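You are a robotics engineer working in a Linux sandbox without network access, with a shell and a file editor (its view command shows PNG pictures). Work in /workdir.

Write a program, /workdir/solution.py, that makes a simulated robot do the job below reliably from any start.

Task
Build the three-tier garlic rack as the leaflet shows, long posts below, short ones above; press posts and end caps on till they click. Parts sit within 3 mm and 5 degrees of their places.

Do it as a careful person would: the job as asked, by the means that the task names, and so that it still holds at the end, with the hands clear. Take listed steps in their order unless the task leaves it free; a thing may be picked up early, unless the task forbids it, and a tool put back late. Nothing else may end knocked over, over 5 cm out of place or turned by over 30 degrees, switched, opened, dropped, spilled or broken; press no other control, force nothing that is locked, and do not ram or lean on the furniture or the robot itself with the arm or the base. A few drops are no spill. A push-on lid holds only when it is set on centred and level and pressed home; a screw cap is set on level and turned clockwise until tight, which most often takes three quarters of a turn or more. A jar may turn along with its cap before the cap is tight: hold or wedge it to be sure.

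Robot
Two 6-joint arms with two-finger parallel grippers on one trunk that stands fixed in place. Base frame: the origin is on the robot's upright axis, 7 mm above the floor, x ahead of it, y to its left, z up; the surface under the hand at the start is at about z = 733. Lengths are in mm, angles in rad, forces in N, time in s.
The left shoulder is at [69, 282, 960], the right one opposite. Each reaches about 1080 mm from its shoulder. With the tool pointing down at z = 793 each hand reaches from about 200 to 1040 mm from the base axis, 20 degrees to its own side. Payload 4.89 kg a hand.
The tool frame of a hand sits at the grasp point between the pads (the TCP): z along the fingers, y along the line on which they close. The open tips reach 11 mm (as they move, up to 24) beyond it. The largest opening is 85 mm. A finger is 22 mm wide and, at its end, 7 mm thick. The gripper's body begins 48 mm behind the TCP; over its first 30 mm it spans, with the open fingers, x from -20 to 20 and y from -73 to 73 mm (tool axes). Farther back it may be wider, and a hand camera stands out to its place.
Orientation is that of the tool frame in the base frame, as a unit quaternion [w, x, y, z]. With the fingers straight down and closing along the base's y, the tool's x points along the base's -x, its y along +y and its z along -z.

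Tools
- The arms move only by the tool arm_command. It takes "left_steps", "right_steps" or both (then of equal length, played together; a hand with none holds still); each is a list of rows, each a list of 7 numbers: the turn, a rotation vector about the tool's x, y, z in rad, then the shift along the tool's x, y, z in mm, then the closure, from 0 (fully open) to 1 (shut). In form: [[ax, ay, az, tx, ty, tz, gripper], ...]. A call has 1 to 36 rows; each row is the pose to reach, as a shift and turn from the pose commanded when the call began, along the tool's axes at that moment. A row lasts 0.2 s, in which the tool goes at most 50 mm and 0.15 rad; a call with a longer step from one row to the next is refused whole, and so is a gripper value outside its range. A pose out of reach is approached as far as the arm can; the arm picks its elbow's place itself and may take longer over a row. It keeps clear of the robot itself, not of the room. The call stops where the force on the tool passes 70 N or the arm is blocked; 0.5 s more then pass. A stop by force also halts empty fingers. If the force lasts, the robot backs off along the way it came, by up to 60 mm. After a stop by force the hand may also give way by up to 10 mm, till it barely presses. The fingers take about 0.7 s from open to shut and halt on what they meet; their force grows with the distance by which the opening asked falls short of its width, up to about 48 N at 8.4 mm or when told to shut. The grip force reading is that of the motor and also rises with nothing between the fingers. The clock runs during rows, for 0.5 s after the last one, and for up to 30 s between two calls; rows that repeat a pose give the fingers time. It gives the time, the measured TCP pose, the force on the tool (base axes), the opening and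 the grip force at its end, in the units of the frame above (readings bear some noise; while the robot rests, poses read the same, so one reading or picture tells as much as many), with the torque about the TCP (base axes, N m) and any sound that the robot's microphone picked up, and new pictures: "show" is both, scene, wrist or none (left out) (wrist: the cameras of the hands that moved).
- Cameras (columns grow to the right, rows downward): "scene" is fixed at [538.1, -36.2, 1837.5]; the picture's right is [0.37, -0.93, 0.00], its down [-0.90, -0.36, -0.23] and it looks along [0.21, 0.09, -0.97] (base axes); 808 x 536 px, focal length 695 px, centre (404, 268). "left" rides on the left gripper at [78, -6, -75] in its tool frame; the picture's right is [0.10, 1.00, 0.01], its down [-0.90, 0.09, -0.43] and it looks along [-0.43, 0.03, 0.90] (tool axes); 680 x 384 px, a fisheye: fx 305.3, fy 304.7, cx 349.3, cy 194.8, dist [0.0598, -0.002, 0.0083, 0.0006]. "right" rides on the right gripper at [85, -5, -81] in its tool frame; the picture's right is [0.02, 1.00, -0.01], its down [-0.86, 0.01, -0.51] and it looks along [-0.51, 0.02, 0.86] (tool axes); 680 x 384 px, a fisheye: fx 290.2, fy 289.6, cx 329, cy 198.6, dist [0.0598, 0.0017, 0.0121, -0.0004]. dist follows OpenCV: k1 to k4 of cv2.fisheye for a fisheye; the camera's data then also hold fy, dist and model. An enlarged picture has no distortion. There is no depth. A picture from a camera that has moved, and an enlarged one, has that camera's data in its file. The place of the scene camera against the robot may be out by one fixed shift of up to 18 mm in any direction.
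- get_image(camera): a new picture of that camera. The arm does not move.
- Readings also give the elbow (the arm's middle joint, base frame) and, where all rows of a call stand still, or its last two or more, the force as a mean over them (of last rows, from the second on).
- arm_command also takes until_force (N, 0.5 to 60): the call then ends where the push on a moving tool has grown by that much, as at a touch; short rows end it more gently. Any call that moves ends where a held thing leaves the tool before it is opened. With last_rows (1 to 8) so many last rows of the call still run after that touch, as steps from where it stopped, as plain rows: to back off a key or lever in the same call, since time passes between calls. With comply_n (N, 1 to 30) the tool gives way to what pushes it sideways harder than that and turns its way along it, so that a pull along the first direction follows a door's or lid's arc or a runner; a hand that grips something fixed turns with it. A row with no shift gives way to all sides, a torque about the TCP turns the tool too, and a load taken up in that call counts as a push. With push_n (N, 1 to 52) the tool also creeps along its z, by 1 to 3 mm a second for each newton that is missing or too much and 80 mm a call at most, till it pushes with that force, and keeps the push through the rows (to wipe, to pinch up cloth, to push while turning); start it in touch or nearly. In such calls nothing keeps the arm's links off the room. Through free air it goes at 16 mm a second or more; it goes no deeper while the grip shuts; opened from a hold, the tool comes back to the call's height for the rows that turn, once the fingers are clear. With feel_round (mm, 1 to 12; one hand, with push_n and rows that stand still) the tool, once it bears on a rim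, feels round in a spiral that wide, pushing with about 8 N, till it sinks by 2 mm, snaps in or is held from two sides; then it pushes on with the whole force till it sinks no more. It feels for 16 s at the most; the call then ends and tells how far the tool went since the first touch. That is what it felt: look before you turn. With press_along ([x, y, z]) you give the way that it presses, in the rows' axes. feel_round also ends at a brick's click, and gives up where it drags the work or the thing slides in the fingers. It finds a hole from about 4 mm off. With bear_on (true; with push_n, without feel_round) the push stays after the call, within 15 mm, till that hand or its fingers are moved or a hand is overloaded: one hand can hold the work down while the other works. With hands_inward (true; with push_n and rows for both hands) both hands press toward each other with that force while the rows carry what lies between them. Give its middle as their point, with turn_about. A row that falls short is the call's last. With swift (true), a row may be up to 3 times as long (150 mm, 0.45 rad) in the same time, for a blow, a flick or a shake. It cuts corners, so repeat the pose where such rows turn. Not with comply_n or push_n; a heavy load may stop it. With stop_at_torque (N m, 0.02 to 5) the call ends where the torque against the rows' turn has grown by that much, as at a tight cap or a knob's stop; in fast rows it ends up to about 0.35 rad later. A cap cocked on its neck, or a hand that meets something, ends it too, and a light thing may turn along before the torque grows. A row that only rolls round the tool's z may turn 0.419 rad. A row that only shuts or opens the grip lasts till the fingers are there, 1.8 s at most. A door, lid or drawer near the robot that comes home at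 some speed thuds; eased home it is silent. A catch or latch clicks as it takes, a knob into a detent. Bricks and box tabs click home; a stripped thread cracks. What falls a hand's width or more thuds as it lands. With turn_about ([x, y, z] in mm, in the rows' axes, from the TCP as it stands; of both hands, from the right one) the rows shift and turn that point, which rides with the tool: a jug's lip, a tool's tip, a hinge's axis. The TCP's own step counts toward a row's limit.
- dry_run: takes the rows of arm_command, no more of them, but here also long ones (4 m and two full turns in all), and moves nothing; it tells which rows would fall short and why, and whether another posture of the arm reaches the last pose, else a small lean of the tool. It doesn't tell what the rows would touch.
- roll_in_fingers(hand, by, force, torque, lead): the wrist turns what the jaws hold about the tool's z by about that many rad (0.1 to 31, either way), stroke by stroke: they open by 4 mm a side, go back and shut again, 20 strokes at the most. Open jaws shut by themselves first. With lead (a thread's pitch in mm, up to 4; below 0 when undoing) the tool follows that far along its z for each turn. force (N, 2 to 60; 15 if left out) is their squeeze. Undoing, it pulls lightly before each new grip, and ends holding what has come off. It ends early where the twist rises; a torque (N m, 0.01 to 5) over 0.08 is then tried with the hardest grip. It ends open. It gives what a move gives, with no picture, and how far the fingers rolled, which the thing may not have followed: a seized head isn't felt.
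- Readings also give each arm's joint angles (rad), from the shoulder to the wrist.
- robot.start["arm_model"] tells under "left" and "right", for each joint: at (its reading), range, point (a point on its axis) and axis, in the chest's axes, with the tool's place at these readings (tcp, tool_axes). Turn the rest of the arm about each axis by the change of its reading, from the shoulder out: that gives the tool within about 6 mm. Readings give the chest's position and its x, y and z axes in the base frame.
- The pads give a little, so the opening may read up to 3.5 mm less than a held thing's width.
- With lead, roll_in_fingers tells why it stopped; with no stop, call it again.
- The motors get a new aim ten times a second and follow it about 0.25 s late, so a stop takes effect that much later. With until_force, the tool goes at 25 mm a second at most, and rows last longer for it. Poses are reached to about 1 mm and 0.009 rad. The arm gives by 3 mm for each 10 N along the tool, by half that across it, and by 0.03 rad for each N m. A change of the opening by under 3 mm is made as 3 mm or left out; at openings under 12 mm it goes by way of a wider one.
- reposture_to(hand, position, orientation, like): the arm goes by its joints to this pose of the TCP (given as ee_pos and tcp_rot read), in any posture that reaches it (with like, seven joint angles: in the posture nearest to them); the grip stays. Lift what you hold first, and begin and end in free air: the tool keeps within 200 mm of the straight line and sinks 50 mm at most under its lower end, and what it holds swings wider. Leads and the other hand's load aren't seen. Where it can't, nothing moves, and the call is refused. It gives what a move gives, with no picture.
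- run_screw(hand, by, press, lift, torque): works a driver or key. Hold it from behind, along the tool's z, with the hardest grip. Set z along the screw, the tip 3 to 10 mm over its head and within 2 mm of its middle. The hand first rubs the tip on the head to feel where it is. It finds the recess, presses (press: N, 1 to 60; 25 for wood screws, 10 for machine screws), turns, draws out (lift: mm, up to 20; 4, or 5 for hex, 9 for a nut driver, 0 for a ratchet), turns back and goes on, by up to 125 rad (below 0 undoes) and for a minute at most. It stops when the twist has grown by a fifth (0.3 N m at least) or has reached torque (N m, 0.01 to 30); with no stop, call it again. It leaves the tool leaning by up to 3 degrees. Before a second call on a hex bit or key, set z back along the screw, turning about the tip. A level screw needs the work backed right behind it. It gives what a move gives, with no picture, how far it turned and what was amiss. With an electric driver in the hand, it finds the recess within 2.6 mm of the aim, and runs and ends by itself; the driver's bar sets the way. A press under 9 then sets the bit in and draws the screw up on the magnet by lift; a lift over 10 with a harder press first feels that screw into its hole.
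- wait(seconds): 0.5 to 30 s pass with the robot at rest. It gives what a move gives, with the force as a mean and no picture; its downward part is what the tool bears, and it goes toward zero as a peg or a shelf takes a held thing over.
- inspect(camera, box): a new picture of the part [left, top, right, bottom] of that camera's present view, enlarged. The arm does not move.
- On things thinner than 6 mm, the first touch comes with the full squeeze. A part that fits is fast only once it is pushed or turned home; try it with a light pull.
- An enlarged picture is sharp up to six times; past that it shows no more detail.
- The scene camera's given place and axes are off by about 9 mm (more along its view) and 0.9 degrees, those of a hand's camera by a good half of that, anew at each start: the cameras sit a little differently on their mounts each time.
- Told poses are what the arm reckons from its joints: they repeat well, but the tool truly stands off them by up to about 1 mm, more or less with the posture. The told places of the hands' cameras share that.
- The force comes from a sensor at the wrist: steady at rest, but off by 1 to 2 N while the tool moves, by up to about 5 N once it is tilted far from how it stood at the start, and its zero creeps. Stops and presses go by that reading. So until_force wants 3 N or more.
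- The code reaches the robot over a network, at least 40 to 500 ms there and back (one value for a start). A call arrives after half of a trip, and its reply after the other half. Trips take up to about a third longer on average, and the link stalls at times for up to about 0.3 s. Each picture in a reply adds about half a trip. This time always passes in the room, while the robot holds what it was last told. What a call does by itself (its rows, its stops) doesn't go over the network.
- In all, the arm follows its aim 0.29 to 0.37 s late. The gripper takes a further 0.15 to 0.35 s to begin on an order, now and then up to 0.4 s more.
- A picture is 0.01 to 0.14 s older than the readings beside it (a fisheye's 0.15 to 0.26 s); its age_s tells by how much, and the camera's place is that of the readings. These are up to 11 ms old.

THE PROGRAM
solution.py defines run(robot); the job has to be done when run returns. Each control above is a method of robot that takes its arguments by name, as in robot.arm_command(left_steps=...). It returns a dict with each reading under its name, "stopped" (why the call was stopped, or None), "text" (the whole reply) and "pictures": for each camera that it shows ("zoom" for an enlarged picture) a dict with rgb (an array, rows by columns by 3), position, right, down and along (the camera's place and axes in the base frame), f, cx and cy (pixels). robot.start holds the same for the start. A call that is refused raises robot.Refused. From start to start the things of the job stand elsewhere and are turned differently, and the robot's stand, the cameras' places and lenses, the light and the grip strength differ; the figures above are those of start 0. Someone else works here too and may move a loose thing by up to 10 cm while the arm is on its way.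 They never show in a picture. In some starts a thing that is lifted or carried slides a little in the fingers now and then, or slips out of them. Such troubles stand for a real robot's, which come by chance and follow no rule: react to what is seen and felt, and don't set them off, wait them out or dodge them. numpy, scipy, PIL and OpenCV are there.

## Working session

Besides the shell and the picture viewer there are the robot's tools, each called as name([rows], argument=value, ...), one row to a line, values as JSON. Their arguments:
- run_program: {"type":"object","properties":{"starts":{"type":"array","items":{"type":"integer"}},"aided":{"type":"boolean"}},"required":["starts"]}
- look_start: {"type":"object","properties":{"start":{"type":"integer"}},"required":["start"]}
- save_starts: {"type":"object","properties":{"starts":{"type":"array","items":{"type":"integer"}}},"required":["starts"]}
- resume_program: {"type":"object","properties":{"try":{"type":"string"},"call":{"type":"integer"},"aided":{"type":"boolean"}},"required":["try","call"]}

Start 0 reads:
time_s: 0.0
left_ee_pos: [713.4, 329.7, 1004.1]
left_tcp_rot: [0.0, 0.0, 1.0, 0.0]
left_force: [0.0, 0.0, 0.0]
left_ft_torque: [0.0, 0.0, 0.0]
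left_grip_width: 85.1
left_grasp_force: 0.1
left_joint angles: [-0.066, 0.407, 0.0, 1.433, 1.84, 1.571, -0.068]
left_elbow: [228.1, 423.8, 1350.1]
right_ee_pos: [690.6, -304.2, 1039.5]
right_tcp_rot: [0.0, 0.0, 1.0, 0.0]
right_force: [0.0, 0.0, 0.0]
right_ft_torque: [0.0, 0.0, 0.0]
right_grip_width: 85.1
right_grasp_force: 0.0
right_joint angles: [-0.03, 0.342, 0.0, 1.431, 1.773, 1.571, -0.028]
right_elbow: [203.0, -417.0, 1360.1]
chest position: [-0.1, -0.1, 960.2]
chest axes: [[1.0, 0.0, 0.0], [0.0, 1.0, 0.0], [0.0, 0.0, 1.0]]
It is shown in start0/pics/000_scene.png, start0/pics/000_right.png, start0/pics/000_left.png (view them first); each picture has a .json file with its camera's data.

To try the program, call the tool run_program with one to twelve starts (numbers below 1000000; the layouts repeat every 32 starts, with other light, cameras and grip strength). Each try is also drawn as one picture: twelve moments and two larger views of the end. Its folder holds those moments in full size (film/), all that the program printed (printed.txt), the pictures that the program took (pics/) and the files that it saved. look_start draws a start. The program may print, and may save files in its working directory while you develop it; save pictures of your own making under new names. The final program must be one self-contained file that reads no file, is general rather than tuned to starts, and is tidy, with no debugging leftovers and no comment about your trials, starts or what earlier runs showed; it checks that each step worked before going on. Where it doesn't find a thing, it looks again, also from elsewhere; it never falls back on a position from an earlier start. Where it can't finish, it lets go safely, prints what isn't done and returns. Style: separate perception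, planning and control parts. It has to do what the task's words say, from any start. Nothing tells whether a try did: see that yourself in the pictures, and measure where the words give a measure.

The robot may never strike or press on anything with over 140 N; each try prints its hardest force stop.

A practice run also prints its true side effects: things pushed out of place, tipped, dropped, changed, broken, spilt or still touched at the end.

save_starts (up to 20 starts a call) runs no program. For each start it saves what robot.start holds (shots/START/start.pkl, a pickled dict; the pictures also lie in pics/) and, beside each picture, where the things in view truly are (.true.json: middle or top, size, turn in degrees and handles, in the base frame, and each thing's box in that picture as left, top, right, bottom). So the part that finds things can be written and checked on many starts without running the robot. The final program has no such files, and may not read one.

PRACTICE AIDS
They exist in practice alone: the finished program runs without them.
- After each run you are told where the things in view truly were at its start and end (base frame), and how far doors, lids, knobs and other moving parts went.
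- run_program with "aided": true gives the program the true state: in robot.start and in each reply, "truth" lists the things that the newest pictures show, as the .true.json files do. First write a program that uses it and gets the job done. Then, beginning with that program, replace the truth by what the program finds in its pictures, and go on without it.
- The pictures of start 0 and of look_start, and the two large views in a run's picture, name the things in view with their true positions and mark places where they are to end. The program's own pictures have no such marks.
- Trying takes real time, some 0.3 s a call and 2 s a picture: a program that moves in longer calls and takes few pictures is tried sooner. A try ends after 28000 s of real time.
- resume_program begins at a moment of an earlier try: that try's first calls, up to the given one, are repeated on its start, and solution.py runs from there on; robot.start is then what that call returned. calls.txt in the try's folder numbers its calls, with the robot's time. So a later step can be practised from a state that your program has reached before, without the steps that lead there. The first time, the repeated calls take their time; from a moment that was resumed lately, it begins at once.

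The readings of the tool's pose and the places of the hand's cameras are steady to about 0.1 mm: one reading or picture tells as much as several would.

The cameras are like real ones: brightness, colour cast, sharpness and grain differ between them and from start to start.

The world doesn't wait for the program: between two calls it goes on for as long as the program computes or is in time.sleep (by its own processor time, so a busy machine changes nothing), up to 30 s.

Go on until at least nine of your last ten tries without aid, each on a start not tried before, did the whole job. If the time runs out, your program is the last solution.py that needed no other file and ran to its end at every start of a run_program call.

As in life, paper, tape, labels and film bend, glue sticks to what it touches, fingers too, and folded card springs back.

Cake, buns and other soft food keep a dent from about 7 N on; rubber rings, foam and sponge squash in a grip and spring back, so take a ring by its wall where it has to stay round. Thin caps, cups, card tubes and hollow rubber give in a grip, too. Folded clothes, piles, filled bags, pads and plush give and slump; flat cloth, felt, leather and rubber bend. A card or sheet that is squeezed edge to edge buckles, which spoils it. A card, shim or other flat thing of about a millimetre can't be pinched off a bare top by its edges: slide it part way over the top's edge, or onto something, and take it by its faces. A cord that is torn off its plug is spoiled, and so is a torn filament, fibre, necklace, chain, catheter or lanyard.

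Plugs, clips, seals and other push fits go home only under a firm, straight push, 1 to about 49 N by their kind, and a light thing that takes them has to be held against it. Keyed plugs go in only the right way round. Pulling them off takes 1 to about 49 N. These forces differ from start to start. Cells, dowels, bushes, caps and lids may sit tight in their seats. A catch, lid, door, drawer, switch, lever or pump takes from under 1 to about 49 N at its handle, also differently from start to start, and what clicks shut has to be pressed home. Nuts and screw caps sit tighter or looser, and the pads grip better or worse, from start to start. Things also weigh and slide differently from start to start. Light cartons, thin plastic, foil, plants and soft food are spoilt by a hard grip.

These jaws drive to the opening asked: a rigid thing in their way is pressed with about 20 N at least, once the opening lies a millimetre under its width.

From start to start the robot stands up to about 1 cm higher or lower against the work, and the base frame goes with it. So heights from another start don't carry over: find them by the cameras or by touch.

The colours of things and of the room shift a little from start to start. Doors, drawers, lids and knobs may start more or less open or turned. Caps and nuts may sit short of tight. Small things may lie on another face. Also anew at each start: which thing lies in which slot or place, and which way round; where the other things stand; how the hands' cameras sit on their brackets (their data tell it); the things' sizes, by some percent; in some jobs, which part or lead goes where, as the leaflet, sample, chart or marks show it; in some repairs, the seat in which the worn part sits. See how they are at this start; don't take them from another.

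```bash
cd /workdir; ls -laR . | head -50; cat start0/pics/*.json; nproc; free -g; python3 -c "import cv2, scipy, numpy; print(cv2.__version__, scipy.__version__, numpy.__version__)"
```

```text
.:
total 16
drwxr-xr-x  4 agent agent 4096 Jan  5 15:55 .
drwxr-xr-x 22 root  root  4096 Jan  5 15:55 ..
drwxr-xr-x  2 agent agent 4096 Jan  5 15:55 pics
drwxr-xr-x  3 agent agent 4096 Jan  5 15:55 start0

./pics:
total 8
drwxr-xr-x 2 agent agent 4096 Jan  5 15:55 .
drwxr-xr-x 4 agent agent 4096 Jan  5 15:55 ..

./start0:
total 12
drwxr-xr-x 3 agent agent 4096 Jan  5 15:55 .
drwxr-xr-x 4 agent agent 4096 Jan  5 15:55 ..
drwxr-xr-x 2 agent agent 4096 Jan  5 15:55 pics

./start0/pics:
total 1344
drwxr-xr-x 2 agent agent   4096 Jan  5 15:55 .
drwxr-xr-x 3 agent agent   4096 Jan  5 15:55 ..
-rw-r--r-- 1 agent agent    271 Jan  1  1970 000_left.json
-rw-r--r-- 1 agent agent 353239 Jan  1  1970 000_left.png
-rw-r--r-- 1 agent agent    272 Jan  1  1970 000_right.json
-rw-r--r-- 1 agent agent 370817 Jan  1  1970 000_right.png
-rw-r--r-- 1 agent agent    195 Jan  1  1970 000_scene.json
-rw-r--r-- 1 agent agent 626550 Jan  1  1970 000_scene.png
{"position": [634.7, 323.0, 1078.2], "right": [-0.0972, 0.9952, -0.009], "down": [0.8961, 0.0915, 0.4343], "along": [0.4331, 0.0342, -0.9007], "f": 305.3, "cx": 349.3, "cy": 194.8, "fy": 304.7, "dist": [0.0598, -0.002, 0.0083, 0.0006], "model": "fisheye", "age_s": 0.184}{"position": [606.9, -308.7, 1120.3], "right": [-0.019, 0.9997, 0.0122], "down": [0.8626, 0.0102, 0.5057], "along": [0.5054, 0.0201, -0.8626], "f": 290.2, "cx": 329.0, "cy": 198.6, "fy": 289.6, "dist": [0.0598, 0.0017, 0.0121, -0.0004], "model": "fisheye", "age_s": 0.198}{"position": [538.1, -36.2, 1837.5], "right": [0.3746, -0.9272, 0.0], "down": [-0.903, -0.3648, -0.2271], "along":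 [0.2106, 0.0851, -0.9739], "f": 695.1, "cx": 404.0, "cy": 268.0, "age_s": 0.034}2
               total        used        free      shared  buff/cache   available
Mem:               3           0           3           0           0           3
Swap:              0           0           0
4.12.0 1.16.1 2.3.5
```

View /workdir/start0/pics/000_scene.png

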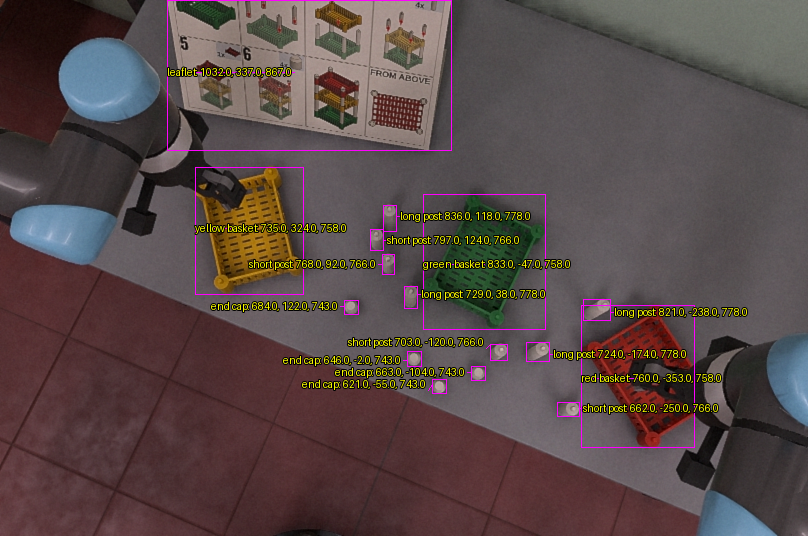

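View /workdir/start0/pics/000_right.png

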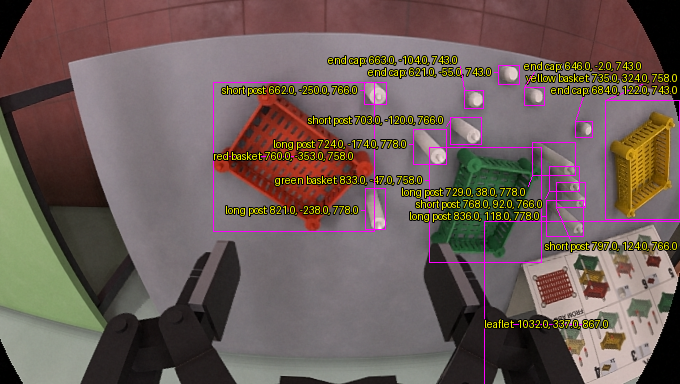

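View /workdir/start0/pics/000_left.png

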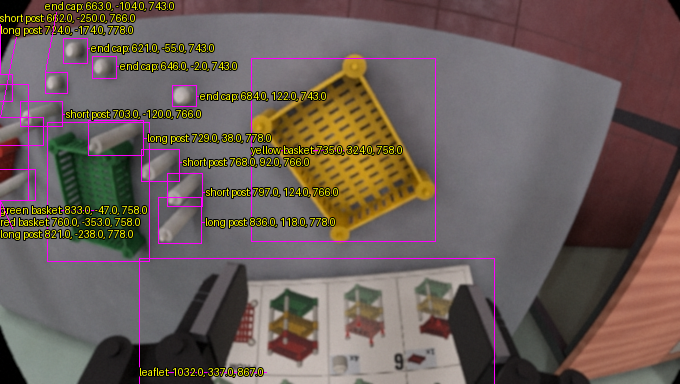

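save_starts(starts=[0,1,2,3,4,5,6,7,8,9,10,11,12,13,14,15])

```text
shots/0: start.pkl, pics/000_scene.true.json, pics/000_right.true.json, pics/000_left.true.json
shots/1: start.pkl, pics/000_scene.true.json, pics/000_right.true.json, pics/000_left.true.json
shots/2: start.pkl, pics/000_scene.true.json, pics/000_right.true.json, pics/000_left.true.json
shots/3: start.pkl, pics/000_scene.true.json, pics/000_right.true.json, pics/000_left.true.json
shots/4: start.pkl, pics/000_scene.true.json, pics/000_right.true.json, pics/000_left.true.json
shots/5: start.pkl, pics/000_scene.true.json, pics/000_right.true.json, pics/000_left.true.json
shots/6: start.pkl, pics/000_scene.true.json, pics/000_right.true.json, pics/000_left.true.json
shots/7: start.pkl, pics/000_scene.true.json, pics/000_right.true.json, pics/000_left.true.json
shots/8: start.pkl, pics/000_scene.true.json, pics/000_right.true.json, pics/000_left.true.json
shots/9: start.pkl, pics/000_scene.true.json, pics/000_right.true.json, pics/000_left.true.json
shots/10: start.pkl, pics/000_scene.true.json, pics/000_right.true.json, pics/000_left.true.json
shots/11: start.pkl, pics/000_scene.true.json, pics/000_right.true.json, pics/000_left.true.json
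shots/12: start.pkl, pics/000_scene.true.json, pics/000_right.true.json, pics/000_left.true.json
shots/13: start.pkl, pics/000_scene.true.json, pics/000_right.true.json, pics/000_left.true.json
shots/14: start.pkl, pics/000_scene.true.json, pics/000_right.true.json, pics/000_left.true.json
shots/15: start.pkl, pics/000_scene.true.json, pics/000_right.true.json, pics/000_left.true.json
```

save_starts(starts=[16,17,18,19,20,21,22,23,24,25,26,27,28,29,30,31])

```text
shots/16: start.pkl, pics/000_scene.true.json, pics/000_right.true.json, pics/000_left.true.json
shots/17: start.pkl, pics/000_scene.true.json, pics/000_right.true.json, pics/000_left.true.json
shots/18: start.pkl, pics/000_scene.true.json, pics/000_right.true.json, pics/000_left.true.json
shots/19: start.pkl, pics/000_scene.true.json, pics/000_right.true.json, pics/000_left.true.json
shots/20: start.pkl, pics/000_scene.true.json, pics/000_right.true.json, pics/000_left.true.json
shots/21: start.pkl, pics/000_scene.true.json, pics/000_right.true.json, pics/000_left.true.json
shots/22: start.pkl, pics/000_scene.true.json, pics/000_right.true.json, pics/000_left.true.json
shots/23: start.pkl, pics/000_scene.true.json, pics/000_right.true.json, pics/000_left.true.json
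shots/24: start.pkl, pics/000_scene.true.json, pics/000_right.true.json, pics/000_left.true.json
shots/25: start.pkl, pics/000_scene.true.json, pics/000_right.true.json, pics/000_left.true.json
shots/26: start.pkl, pics/000_scene.true.json, pics/000_right.true.json, pics/000_left.true.json
shots/27: start.pkl, pics/000_scene.true.json, pics/000_right.true.json, pics/000_left.true.json
shots/28: start.pkl, pics/000_scene.true.json, pics/000_right.true.json, pics/000_left.true.json
shots/29: start.pkl, pics/000_scene.true.json, pics/000_right.true.json, pics/000_left.true.json
shots/30: start.pkl, pics/000_scene.true.json, pics/000_right.true.json, pics/000_left.true.json
shots/31: start.pkl, pics/000_scene.true.json, pics/000_right.true.json, pics/000_left.true.json
```

```bash
cd /workdir; ls -R shots/0; cat shots/0/pics/000_scene.true.json; python3 -c "
import pickle
d=pickle.load(open('shots/0/start.pkl','rb'))
for k,v in d.items():
    if k=='pictures':
        for c,p in v.items(): print(c,{a:(b if a!='rgb' else b.shape) for a,b in p.items()})
    else: print(k,v)
"
```

```text
shots/0:
pics
start.pkl

shots/0/pics:
000_left.json
000_left.png
000_left.true.json
000_right.json
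000_right.png
000_right.true.json
000_scene.json
000_scene.png
000_scene.true.json
{"time_s": 0.0, "things": [{"name": "green basket", "centre": [833.0, -47.0, 758.0], "size": [180.0, 136.0, 50.0], "yaw": -4.0, "tilt": 0, "foot_top_z": [733.0, 782.0], "box": [423, 194, 545, 329]}, {"name": "yellow basket", "centre": [735.0, 324.0, 758.0], "size": [180.0, 136.0, 50.0], "yaw": -143.0, "tilt": 0, "foot_top_z": [733.0, 782.0], "box": [195, 167, 303, 294]}, {"name": "red basket", "centre": [760.0, -353.0, 758.0], "size": [180.0, 136.0, 50.0], "yaw": -128.0, "tilt": 0, "foot_top_z": [733.0, 782.0], "box": [581, 305, 694, 447]}, {"name": "long post", "centre": [729.0, 38.0, 778.0], "size": [19.0, 18.0, 91.0], "yaw": 15.0, "tilt": 0, "foot_top_z": [733.0, 824.0], "box": [404, 286, 417, 308]}, {"name": "long post", "centre": [724.0, -174.0, 778.0], "size": [19.0, 18.0, 91.0], "yaw": 27.0, "tilt": 0, "foot_top_z": [733.0, 824.0], "box": [526, 342, 549, 361]}, {"name": "long post", "centre": [836.0, 118.0, 778.0], "size": [19.0, 18.0, 91.0], "yaw": -36.0, "tilt": 0, "foot_top_z": [733.0, 824.0], "box": [383, 205, 396, 231]}, {"name": "long post", "centre": [821.0, -238.0, 778.0], "size": [19.0, 18.0, 91.0], "yaw": -14.0, "tilt": 0, "foot_top_z": [733.0, 824.0], "box": [583, 299, 610, 320]}, {"name": "short post", "centre": [662.0, -250.0, 766.0], "size": [19.0, 18.0, 67.0], "yaw": 14.0, "tilt": 0, "foot_top_z": [733.0, 800.0], "box": [557, 402, 579, 416]}, {"name": "short post", "centre": [703.0, -120.0, 766.0], "size": [19.0, 18.0, 67.0], "yaw": 7.0, "tilt": 0, "foot_top_z": [733.0, 800.0], "box": [490, 344, 507, 360]}, {"name": "short post", "centre": [768.0, 92.0, 766.0], "size": [19.0, 18.0, 67.0], "yaw": 15.0, "tilt": 0, "foot_top_z": [733.0, 800.0], "box": [382, 254, 394, 274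]}, {"name": "short post", "centre": [797.0, 124.0, 766.0], "size": [19.0, 18.0, 67.0], "yaw": -27.0, "tilt": 0, "foot_top_z": [733.0, 800.0], "box": [370, 229, 383, 250]}, {"name": "end cap", "centre": [684.0, 122.0, 743.0], "size": [21.0, 20.0, 20.0], "yaw": -15.0, "tilt": 0, "foot_top_z": [733.0, 753.0], "box": [344, 300, 358, 314]}, {"name": "end cap", "centre": [621.0, -55.0, 743.0], "size": [21.0, 20.0, 20.0], "yaw": 5.0, "tilt": 0, "foot_top_z": [733.0, 753.0], "box": [432, 379, 446, 393]}, {"name": "end cap", "centre": [646.0, -2.0, 743.0], "size": [21.0, 20.0, 20.0], "yaw": 15.0, "tilt": 0, "foot_top_z": [733.0, 753.0], "box": [407, 351, 421, 366]}, {"name": "end cap", "centre": [663.0, -104.0, 743.0], "size": [21.0, 20.0, 20.0], "yaw": 24.0, "tilt": 0, "foot_top_z": [733.0, 753.0], "box": [471, 366, 485, 380]}, {"name": "leaflet", "centre": [1032.0, 337.0, 867.0], "size": [425.0, 195.0, 269.0], "yaw": -78.0, "tilt": 0, "foot_top_z": [733.0, 1001.0], "box": [167, 0, 451, 150]}]}stopped None
text time_s: 0.0
left_ee_pos: [713.4, 329.7, 1004.1]
left_tcp_rot: [0.0, 0.0, 1.0, 0.0]
left_force: [0.0, 0.0, 0.0]
left_ft_torque: [0.0, 0.0, 0.0]
left_grip_width: 85.1
left_grasp_force: 0.1
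left_joint angles: [-0.066, 0.407, 0.0, 1.433, 1.84, 1.571, -0.068]
left_elbow: [228.1, 423.8, 1350.1]
right_ee_pos: [690.6, -304.2, 1039.5]
right_tcp_rot: [0.0, 0.0, 1.0, 0.0]
right_force: [0.0, 0.0, 0.0]
right_ft_torque: [0.0, 0.0, 0.0]
right_grip_width: 85.1
right_grasp_force: 0.0
right_joint angles: [-0.03, 0.342, 0.0, 1.431, 1.773, 1.571, -0.028]
right_elbow: [203.0, -417.0, 1360.1]
chest position: [-0.1, -0.1, 960.2]
chest axes: [[1.0, 0.0, 0.0], [0.0, 1.0, 0.0], [0.0, 0.0, 1.0]]
time_s 0.0
left_ee_pos [713.4, 329.7, 1004.1]
left_tcp_rot [0.0, 0.0, 1.0, 0.0]
left_force [0.0, 0.0, 0.0]
left_ft_torque [0.0, 0.0, 0.0]
left_grip_width 85.1
left_grasp_force 0.1
left_joint angles [-0.066, 0.407, 0.0, 1.433, 1.84, 1.571, -0.068]
left_elbow [228.1, 423.8, 1350.1]
right_ee_pos [690.6, -304.2, 1039.5]
right_tcp_rot [0.0, 0.0, 1.0, 0.0]
right_force [0.0, 0.0, 0.0]
right_ft_torque [0.0, 0.0, 0.0]
right_grip_width 85.1
right_grasp_force 0.0
right_joint angles [-0.03, 0.342, 0.0, 1.431, 1.773, 1.571, -0.028]
right_elbow [203.0, -417.0, 1360.1]
chest position [-0.1, -0.1, 960.2]
chest axes [[1.0, 0.0, 0.0], [0.0, 1.0, 0.0], [0.0, 0.0, 1.0]]
scene {'position': array([ 538.1,  -36.2, 1837.5]), 'right': array([ 0.3746, -0.9272,  0.    ]), 'down': array([-0.903 , -0.3648, -0.2271]), 'along': array([ 0.2106,  0.0851, -0.9739]), 'f': 695.1, 'cx': 404.0, 'cy': 268.0, 'age_s': 0.034, 'rgb': (536, 808, 3)}
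right {'position': array([ 606.9, -308.7, 1120.3]), 'right': array([-0.019 ,  0.9997,  0.0122]), 'down': array([0.8626, 0.0102, 0.5057]), 'along': array([ 0.5054,  0.0201, -0.8626]), 'f': 290.2, 'cx': 329.0, 'cy': 198.6, 'fy': 289.6, 'dist': array([ 0.0598,  0.0017,  0.0121, -0.0004]), 'model': 'fisheye', 'age_s': 0.198, 'rgb': (384, 680, 3)}
left {'position': array([ 634.7,  323. , 1078.2]), 'right': array([-0.0972,  0.9952, -0.009 ]), 'down': array([0.8961, 0.0915, 0.4343]), 'along': array([ 0.4331,  0.0342, -0.9007]), 'f': 305.3, 'cx': 349.3, 'cy': 194.8, 'fy': 304.7, 'dist': array([ 0.0598, -0.002 ,  0.0083,  0.0006]), 'model': 'fisheye', 'age_s': 0.184, 'rgb': (384, 680, 3)}
arm_model {'left': {'at': [-0.06702, 0.40631, 0.0, 1.43379, 1.84045, 1.57097, -0.06737], 'range': [[-2.96706, 2.96706], [-1.65806, 1.95477], [0.0, 0.0], [0.03491, 2.86234], [-1.15192, 4.76475], [-2.96706, 2.96706], [-3.05433, 3.05433]], 'point': [[60.0, 420.0, 0.0], [69.2, 282.3, 0.0], [69.2, 282.3, 0.0], [228.1, 424.3, 390.4], [605.1, 449.6, 286.1], [613.6, 322.8, 286.1], [713.4, 329.6, 186.2]], 'axis': [[0.0, 0.0, -1.0], [-0.067, 0.9978, 0.0], [0.0, 0.0, 0.0], [-0.067, 0.9978, 0.0], [0.067, -0.9978, 0.0], [0.9978, 0.067, 0.0004], [-0.0004, -0.0002, 1.0]], 'slides': [False, False, False, False, False, False, False], 'tcp': [713.5, 329.6, 44.1], 'tool_axes': [[-1.0, 0.0003, -0.0004], [0.0003, 1.0, 0.0002], [0.0004, 0.0002, -1.0]]}, 'right': {'at': [-0.0288, 0.34278, 0.0, 1.43065, 1.77395, 1.57062, -0.02845], 'range': [[-2.96706, 2.96706], [-1.65806, 1.95477], [0.0, 0.0], [0.03491, 2.86234], [-1.15192, 4.76475], [-2.96706, 2.96706], [-3.05433, 3.05433]], 'point': [[60.0, -420.0, 0.0], [64.0, -282.1, 0.0], [64.0, -282.1, 0.0], [203.0, -417.1, 400.3], [586.8, -428.2, 321.4], [590.5, -301.3, 321.4],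 [690.5, -304.1, 221.4]], 'axis': [[0.0, 0.0, 1.0], [0.0288, 0.9996, 0.0], [0.0, 0.0, 0.0], [0.0288, 0.9996, 0.0], [-0.0288, -0.9996, 0.0], [-0.9996, 0.0288, -0.0005], [0.0005, 0.0002, -1.0]], 'slides': [False, False, False, False, False, False, False], 'tcp': [690.6, -304.1, 79.4], 'tool_axes': [[-1.0, 0.0004, -0.0005], [0.0004, 1.0, 0.0002], [0.0005, 0.0002, -1.0]]}}
```

```bash
cd /workdir; mkdir -p dev; cat > dev/mont.py <<'E'
import pickle,numpy as np,cv2,sys
def load(s): return pickle.load(open(f'/workdir/shots/{s}/start.pkl','rb'))
for g in range(0,32,6):
    ims=[]
    for s in range(g,g+6):
        im=load(s%32)['pictures']['scene']['rgb'][:,:,::-1].copy()
        cv2.putText(im,str(s),(10,520),0,1,(0,255,255),2)
        ims.append(im)
    cv2.imwrite(f'/workdir/dev/m{g}.jpg',np.vstack([np.hstack(ims[i:i+2]) for i in (0,2,4)]),[1,92])
E
python3 dev/mont.py
python3 -c "
import json
for s in range(32):
    T={}
    for c in ['scene','left','right']:
        for t in json.load(open(f'shots/{s}/pics/000_{c}.true.json'))['things']:
            T[(t['name'],tuple(t['centre']))]=t
    T=list(T.values())
    print(s,len(T),' | '.join(f\"{t['name'].replace(' basket','')} {[int(x) for x in t['centre'][:2]]} {int(t['yaw'])}\" for t in T if 'post' not in t['name'] and 'cap' not in t['name']))
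    print('    ',{(t['name'].split()[-1] if 'basket' in t['name'] else t['name'],tuple(int(x) for x in t['size']),t['tilt']) for t in T if t['name']!='leaflet'}, T[0]['foot_top_z'])
"
```

```text
0 16 green [833, -47] -4 | yellow [735, 324] -143 | red [760, -353] -128 | leaflet [1032, 337] -78
     {('long post', (19, 18, 91), 0), ('basket', (180, 136, 50), 0), ('short post', (19, 18, 67), 0), ('end cap', (21, 20, 20), 0)} [733.0, 782.0]
1 15 green [805, -31] -172 | red [724, -348] 90 | yellow [738, 395] 32
     {('short post', (20, 19, 71), 0), ('end cap', (22, 21, 21), 0), ('long post', (20, 19, 96), 0), ('basket', (190, 145, 53), 0)} [750.0, 802.0]
2 15 green [867, 76] 138 | yellow [1043, -276] 178 | red [731, 456] 92
     {('long post', (21, 20, 101), 0), ('basket', (200, 152, 55), 0), ('short post', (21, 20, 74), 0), ('short post', (21, 20, 74), 90), ('end cap', (23, 22, 22), 0)} [731.0, 786.0]
3 15 green [990, 90] 42 | yellow [857, -235] -84 | red [817, 521] -129
     {('long post', (21, 20, 101), 0), ('end cap', (23, 22, 22), 0), ('basket', (200, 152, 55), 0), ('short post', (21, 20, 74), 0)} [736.0, 791.0]
4 15 green [864, 3] -167 | red [763, 377] -162 | yellow [883, -350] -8
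     {('long post', (20, 19, 95), 0), ('short post', (20, 19, 70), 0), ('basket', (189, 143, 52), 0), ('end cap', (22, 21, 21), 0)} [747.0, 799.0]
5 15 green [837, -14] -125 | yellow [732, 317] -102 | red [964, -367] 60
     {('basket', (190, 144, 53), 0), ('end cap', (22, 21, 21), 0), ('long post', (20, 19, 96), 0), ('short post', (20, 19, 71), 0)} [745.0, 798.0]
6 15 green [857, 94] -39 | red [802, 470] -171 | yellow [825, -282] -149
     {('short post', (21, 20, 75), 0), ('basket', (201, 153, 56), 0), ('long post', (21, 20, 102), 0), ('end cap', (24, 22, 22), 0)} [731.0, 787.0]
7 15 green [853, -41] -62 | red [898, -422] -96 | yellow [910, 362] -53
     {('end cap', (23, 22, 22), 0), ('long post', (21, 20, 100), 0), ('short post', (21, 20, 73), 0), ('basket', (197, 150, 55), 0)} [737.0, 792.0]
8 15 green [827, 74] -85 | red [814, -313] 176 | yellow [749, 454] -126
     {('short post', (21, 20, 74), 0), ('end cap', (23, 22, 22), 0), ('long post', (21, 20, 100), 0), ('basket', (198, 151, 55), 0)} [736.0, 791.0]
9 15 green [890, -104] 68 | red [865, 223] 64 | yellow [787, -496] -100
     {('short post', (21, 20, 75), 0), ('basket', (201, 153, 56), 0), ('long post', (21, 20, 102), 0), ('end cap', (24, 22, 22), 0)} [749.0, 805.0]
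10 15 green [882, -52] 176 | red [858, 306] -70 | yellow [795, -319] 176
     {('basket', (176, 134, 49), 0), ('long post', (19, 18, 89), 0), ('short post', (19, 18, 66), 0), ('end cap', (21, 20, 20), 0)} [731.0, 780.0]
11 15 green [873, -123] -98 | red [899, -458] 149 | yellow [877, 223] 49
     {('long post', (21, 20, 101), 0), ('short post', (21, 20, 74), 0), ('short post', (21, 20, 74), 90), ('basket', (199, 151, 55), 0), ('end cap', (23, 22, 22), 0)} [746.0, 801.0]
12 15 green [911, -4] -114 | yellow [765, 353] -84 | red [856, -365] -112
     {('long post', (19, 18, 89), 0), ('basket', (175, 133, 48), 0), ('short post', (19, 18, 65), 0), ('end cap', (21, 20, 20), 0), ('short post', (19, 18, 65), 90)} [738.0, 787.0]
13 15 green [975, -92] -105 | red [931, 336] 114 | yellow [824, -366] 59
     {('basket', (203, 155, 56), 0), ('short post', (22, 21, 76), 0), ('end cap', (24, 23, 23), 0), ('long post', (22, 21, 103), 0)} [743.0, 799.0]
14 15 green [918, -79] 73 | yellow [871, 210] 15 | red [899, -399] -92
     {('short post', (20, 19, 70), 0), ('short post', (20, 19, 70), 90), ('long post', (20, 19, 95), 0), ('end cap', (22, 21, 21), 0), ('basket', (189, 143, 52), 0)} [734.0, 786.0]
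15 15 green [881, 36] 5 | yellow [785, -299] -148 | red [829, 378] 26
     {('basket', (177, 134, 49), 0), ('long post', (19, 18, 89), 0), ('short post', (19, 18, 66), 0), ('end cap', (21, 20, 20), 0)} [746.0, 795.0]
16 15 green [961, -209] -41 | red [915, 228] 146 | yellow [922, -591] 5
     {('basket', (188, 143, 52), 0), ('short post', (20, 19, 70), 0), ('short post', (20, 19, 70), 90), ('long post', (20, 19, 95), 0), ('end cap', (22, 21, 21), 0)} [738.0, 790.0]
17 15 green [922, -91] 1 | red [851, -433] -175 | yellow [881, 187] 169
     {('basket', (190, 144, 53), 0), ('short post', (20, 19, 71), 90), ('short post', (20, 19, 71), 0), ('long post', (20, 19, 96), 0), ('end cap', (22, 21, 21), 0)} [744.0, 796.0]
18 15 green [798, -74] -87 | yellow [854, -464] 141 | red [760, 241] 95
     {('long post', (19, 18, 89), 0), ('short post', (19, 18, 65), 0), ('end cap', (21, 20, 20), 0), ('basket', (176, 133, 49), 0), ('short post', (19, 18, 65), 90)} [738.0, 787.0]
19 15 green [947, -205] 179 | red [857, 134] -34 | yellow [792, -631] 40
     {('long post', (20, 19, 95), 0), ('end cap', (22, 21, 21), 0), ('short post', (20, 19, 70), 0), ('basket', (188, 143, 52), 0)} [738.0, 790.0]
20 15 green [956, 85] 174 | yellow [924, -232] 140 | red [789, 400] -65
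     {('basket', (178, 135, 49), 0), ('long post', (19, 18, 90), 0), ('end cap', (21, 20, 20), 0), ('short post', (19, 18, 66), 0)} [747.0, 796.0]
21 15 green [889, -246] -97 | yellow [790, -553] 160 | red [823, 96] -33
     {('short post', (20, 19, 71), 0), ('basket', (191, 145, 53), 0), ('end cap', (22, 21, 21), 0), ('long post', (20, 19, 97), 0)} [734.0, 787.0]
22 15 green [897, -18] 126 | red [760, 332] -56 | yellow [964, -441] 50
     {('long post', (19, 18, 91), 0), ('end cap', (21, 20, 20), 0), ('short post', (19, 18, 67), 0), ('basket', (180, 137, 50), 0)} [744.0, 794.0]
23 15 green [901, -84] -46 | red [853, -404] 141 | yellow [909, 263] 19
     {('end cap', (23, 22, 22), 0), ('long post', (21, 20, 99), 0), ('basket', (196, 149, 54), 0), ('short post', (21, 20, 73), 0)} [738.0, 793.0]
24 15 green [892, 43] 162 | yellow [810, -236] 17 | red [746, 373] 35
     {('short post', (21, 20, 72), 90), ('long post', (21, 20, 98), 0), ('end cap', (23, 22, 22), 0), ('basket', (193, 147, 54), 0), ('short post', (21, 20, 72), 0)} [735.0, 788.0]
25 15 green [851, -116] 37 | red [843, 289] -25 | yellow [773, -494] -164
     {('short post', (21, 20, 74), 0), ('end cap', (23, 22, 22), 0), ('long post', (21, 20, 100), 0), ('basket', (198, 151, 55), 0)} [749.0, 804.0]
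26 15 green [888, 107] 19 | red [817, -356] 44 | yellow [687, 480] 65
     {('long post', (21, 20, 101), 0), ('basket', (200, 152, 55), 0), ('short post', (21, 20, 75), 0), ('short post', (21, 20, 75), 90), ('end cap', (23, 22, 22), 0)} [749.0, 804.0]
27 15 green [925, 103] -4 | yellow [899, 475] -60 | red [923, -260] 52
     {('long post', (20, 19, 94), 0), ('end cap', (22, 21, 21), 0), ('short post', (20, 19, 69), 0), ('basket', (187, 142, 52), 0)} [740.0, 791.0]
28 15 green [851, -7] 76 | red [837, 374] 132 | yellow [894, -395] -99
     {('long post', (21, 20, 100), 0), ('short post', (21, 20, 73), 90), ('short post', (21, 20, 73), 0), ('end cap', (23, 22, 22), 0), ('basket', (197, 150, 55), 0)} [733.0, 787.0]
29 15 green [901, -49] 5 | yellow [782, 391] 65 | red [917, -322] -36
     {('short post', (20, 19, 71), 0), ('end cap', (22, 21, 21), 0), ('long post', (20, 19, 96), 0), ('basket', (190, 145, 53), 0)} [735.0, 788.0]
30 15 green [924, 51] 6 | yellow [881, 401] 115 | red [832, -267] -113
     {('short post', (19, 18, 66), 90), ('basket', (178, 135, 49), 0), ('long post', (19, 18, 90), 0), ('end cap', (21, 20, 20), 0), ('short post', (19, 18, 66), 0)} [735.0, 784.0]
31 15 green [971, -50] -10 | red [869, -372] -13 | yellow [813, 373] 117
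     {('basket', (192, 146, 53), 0), ('short post', (20, 19, 72), 0), ('end cap', (22, 21, 21), 0), ('long post', (20, 19, 97), 0)} [743.0, 796.0]
```

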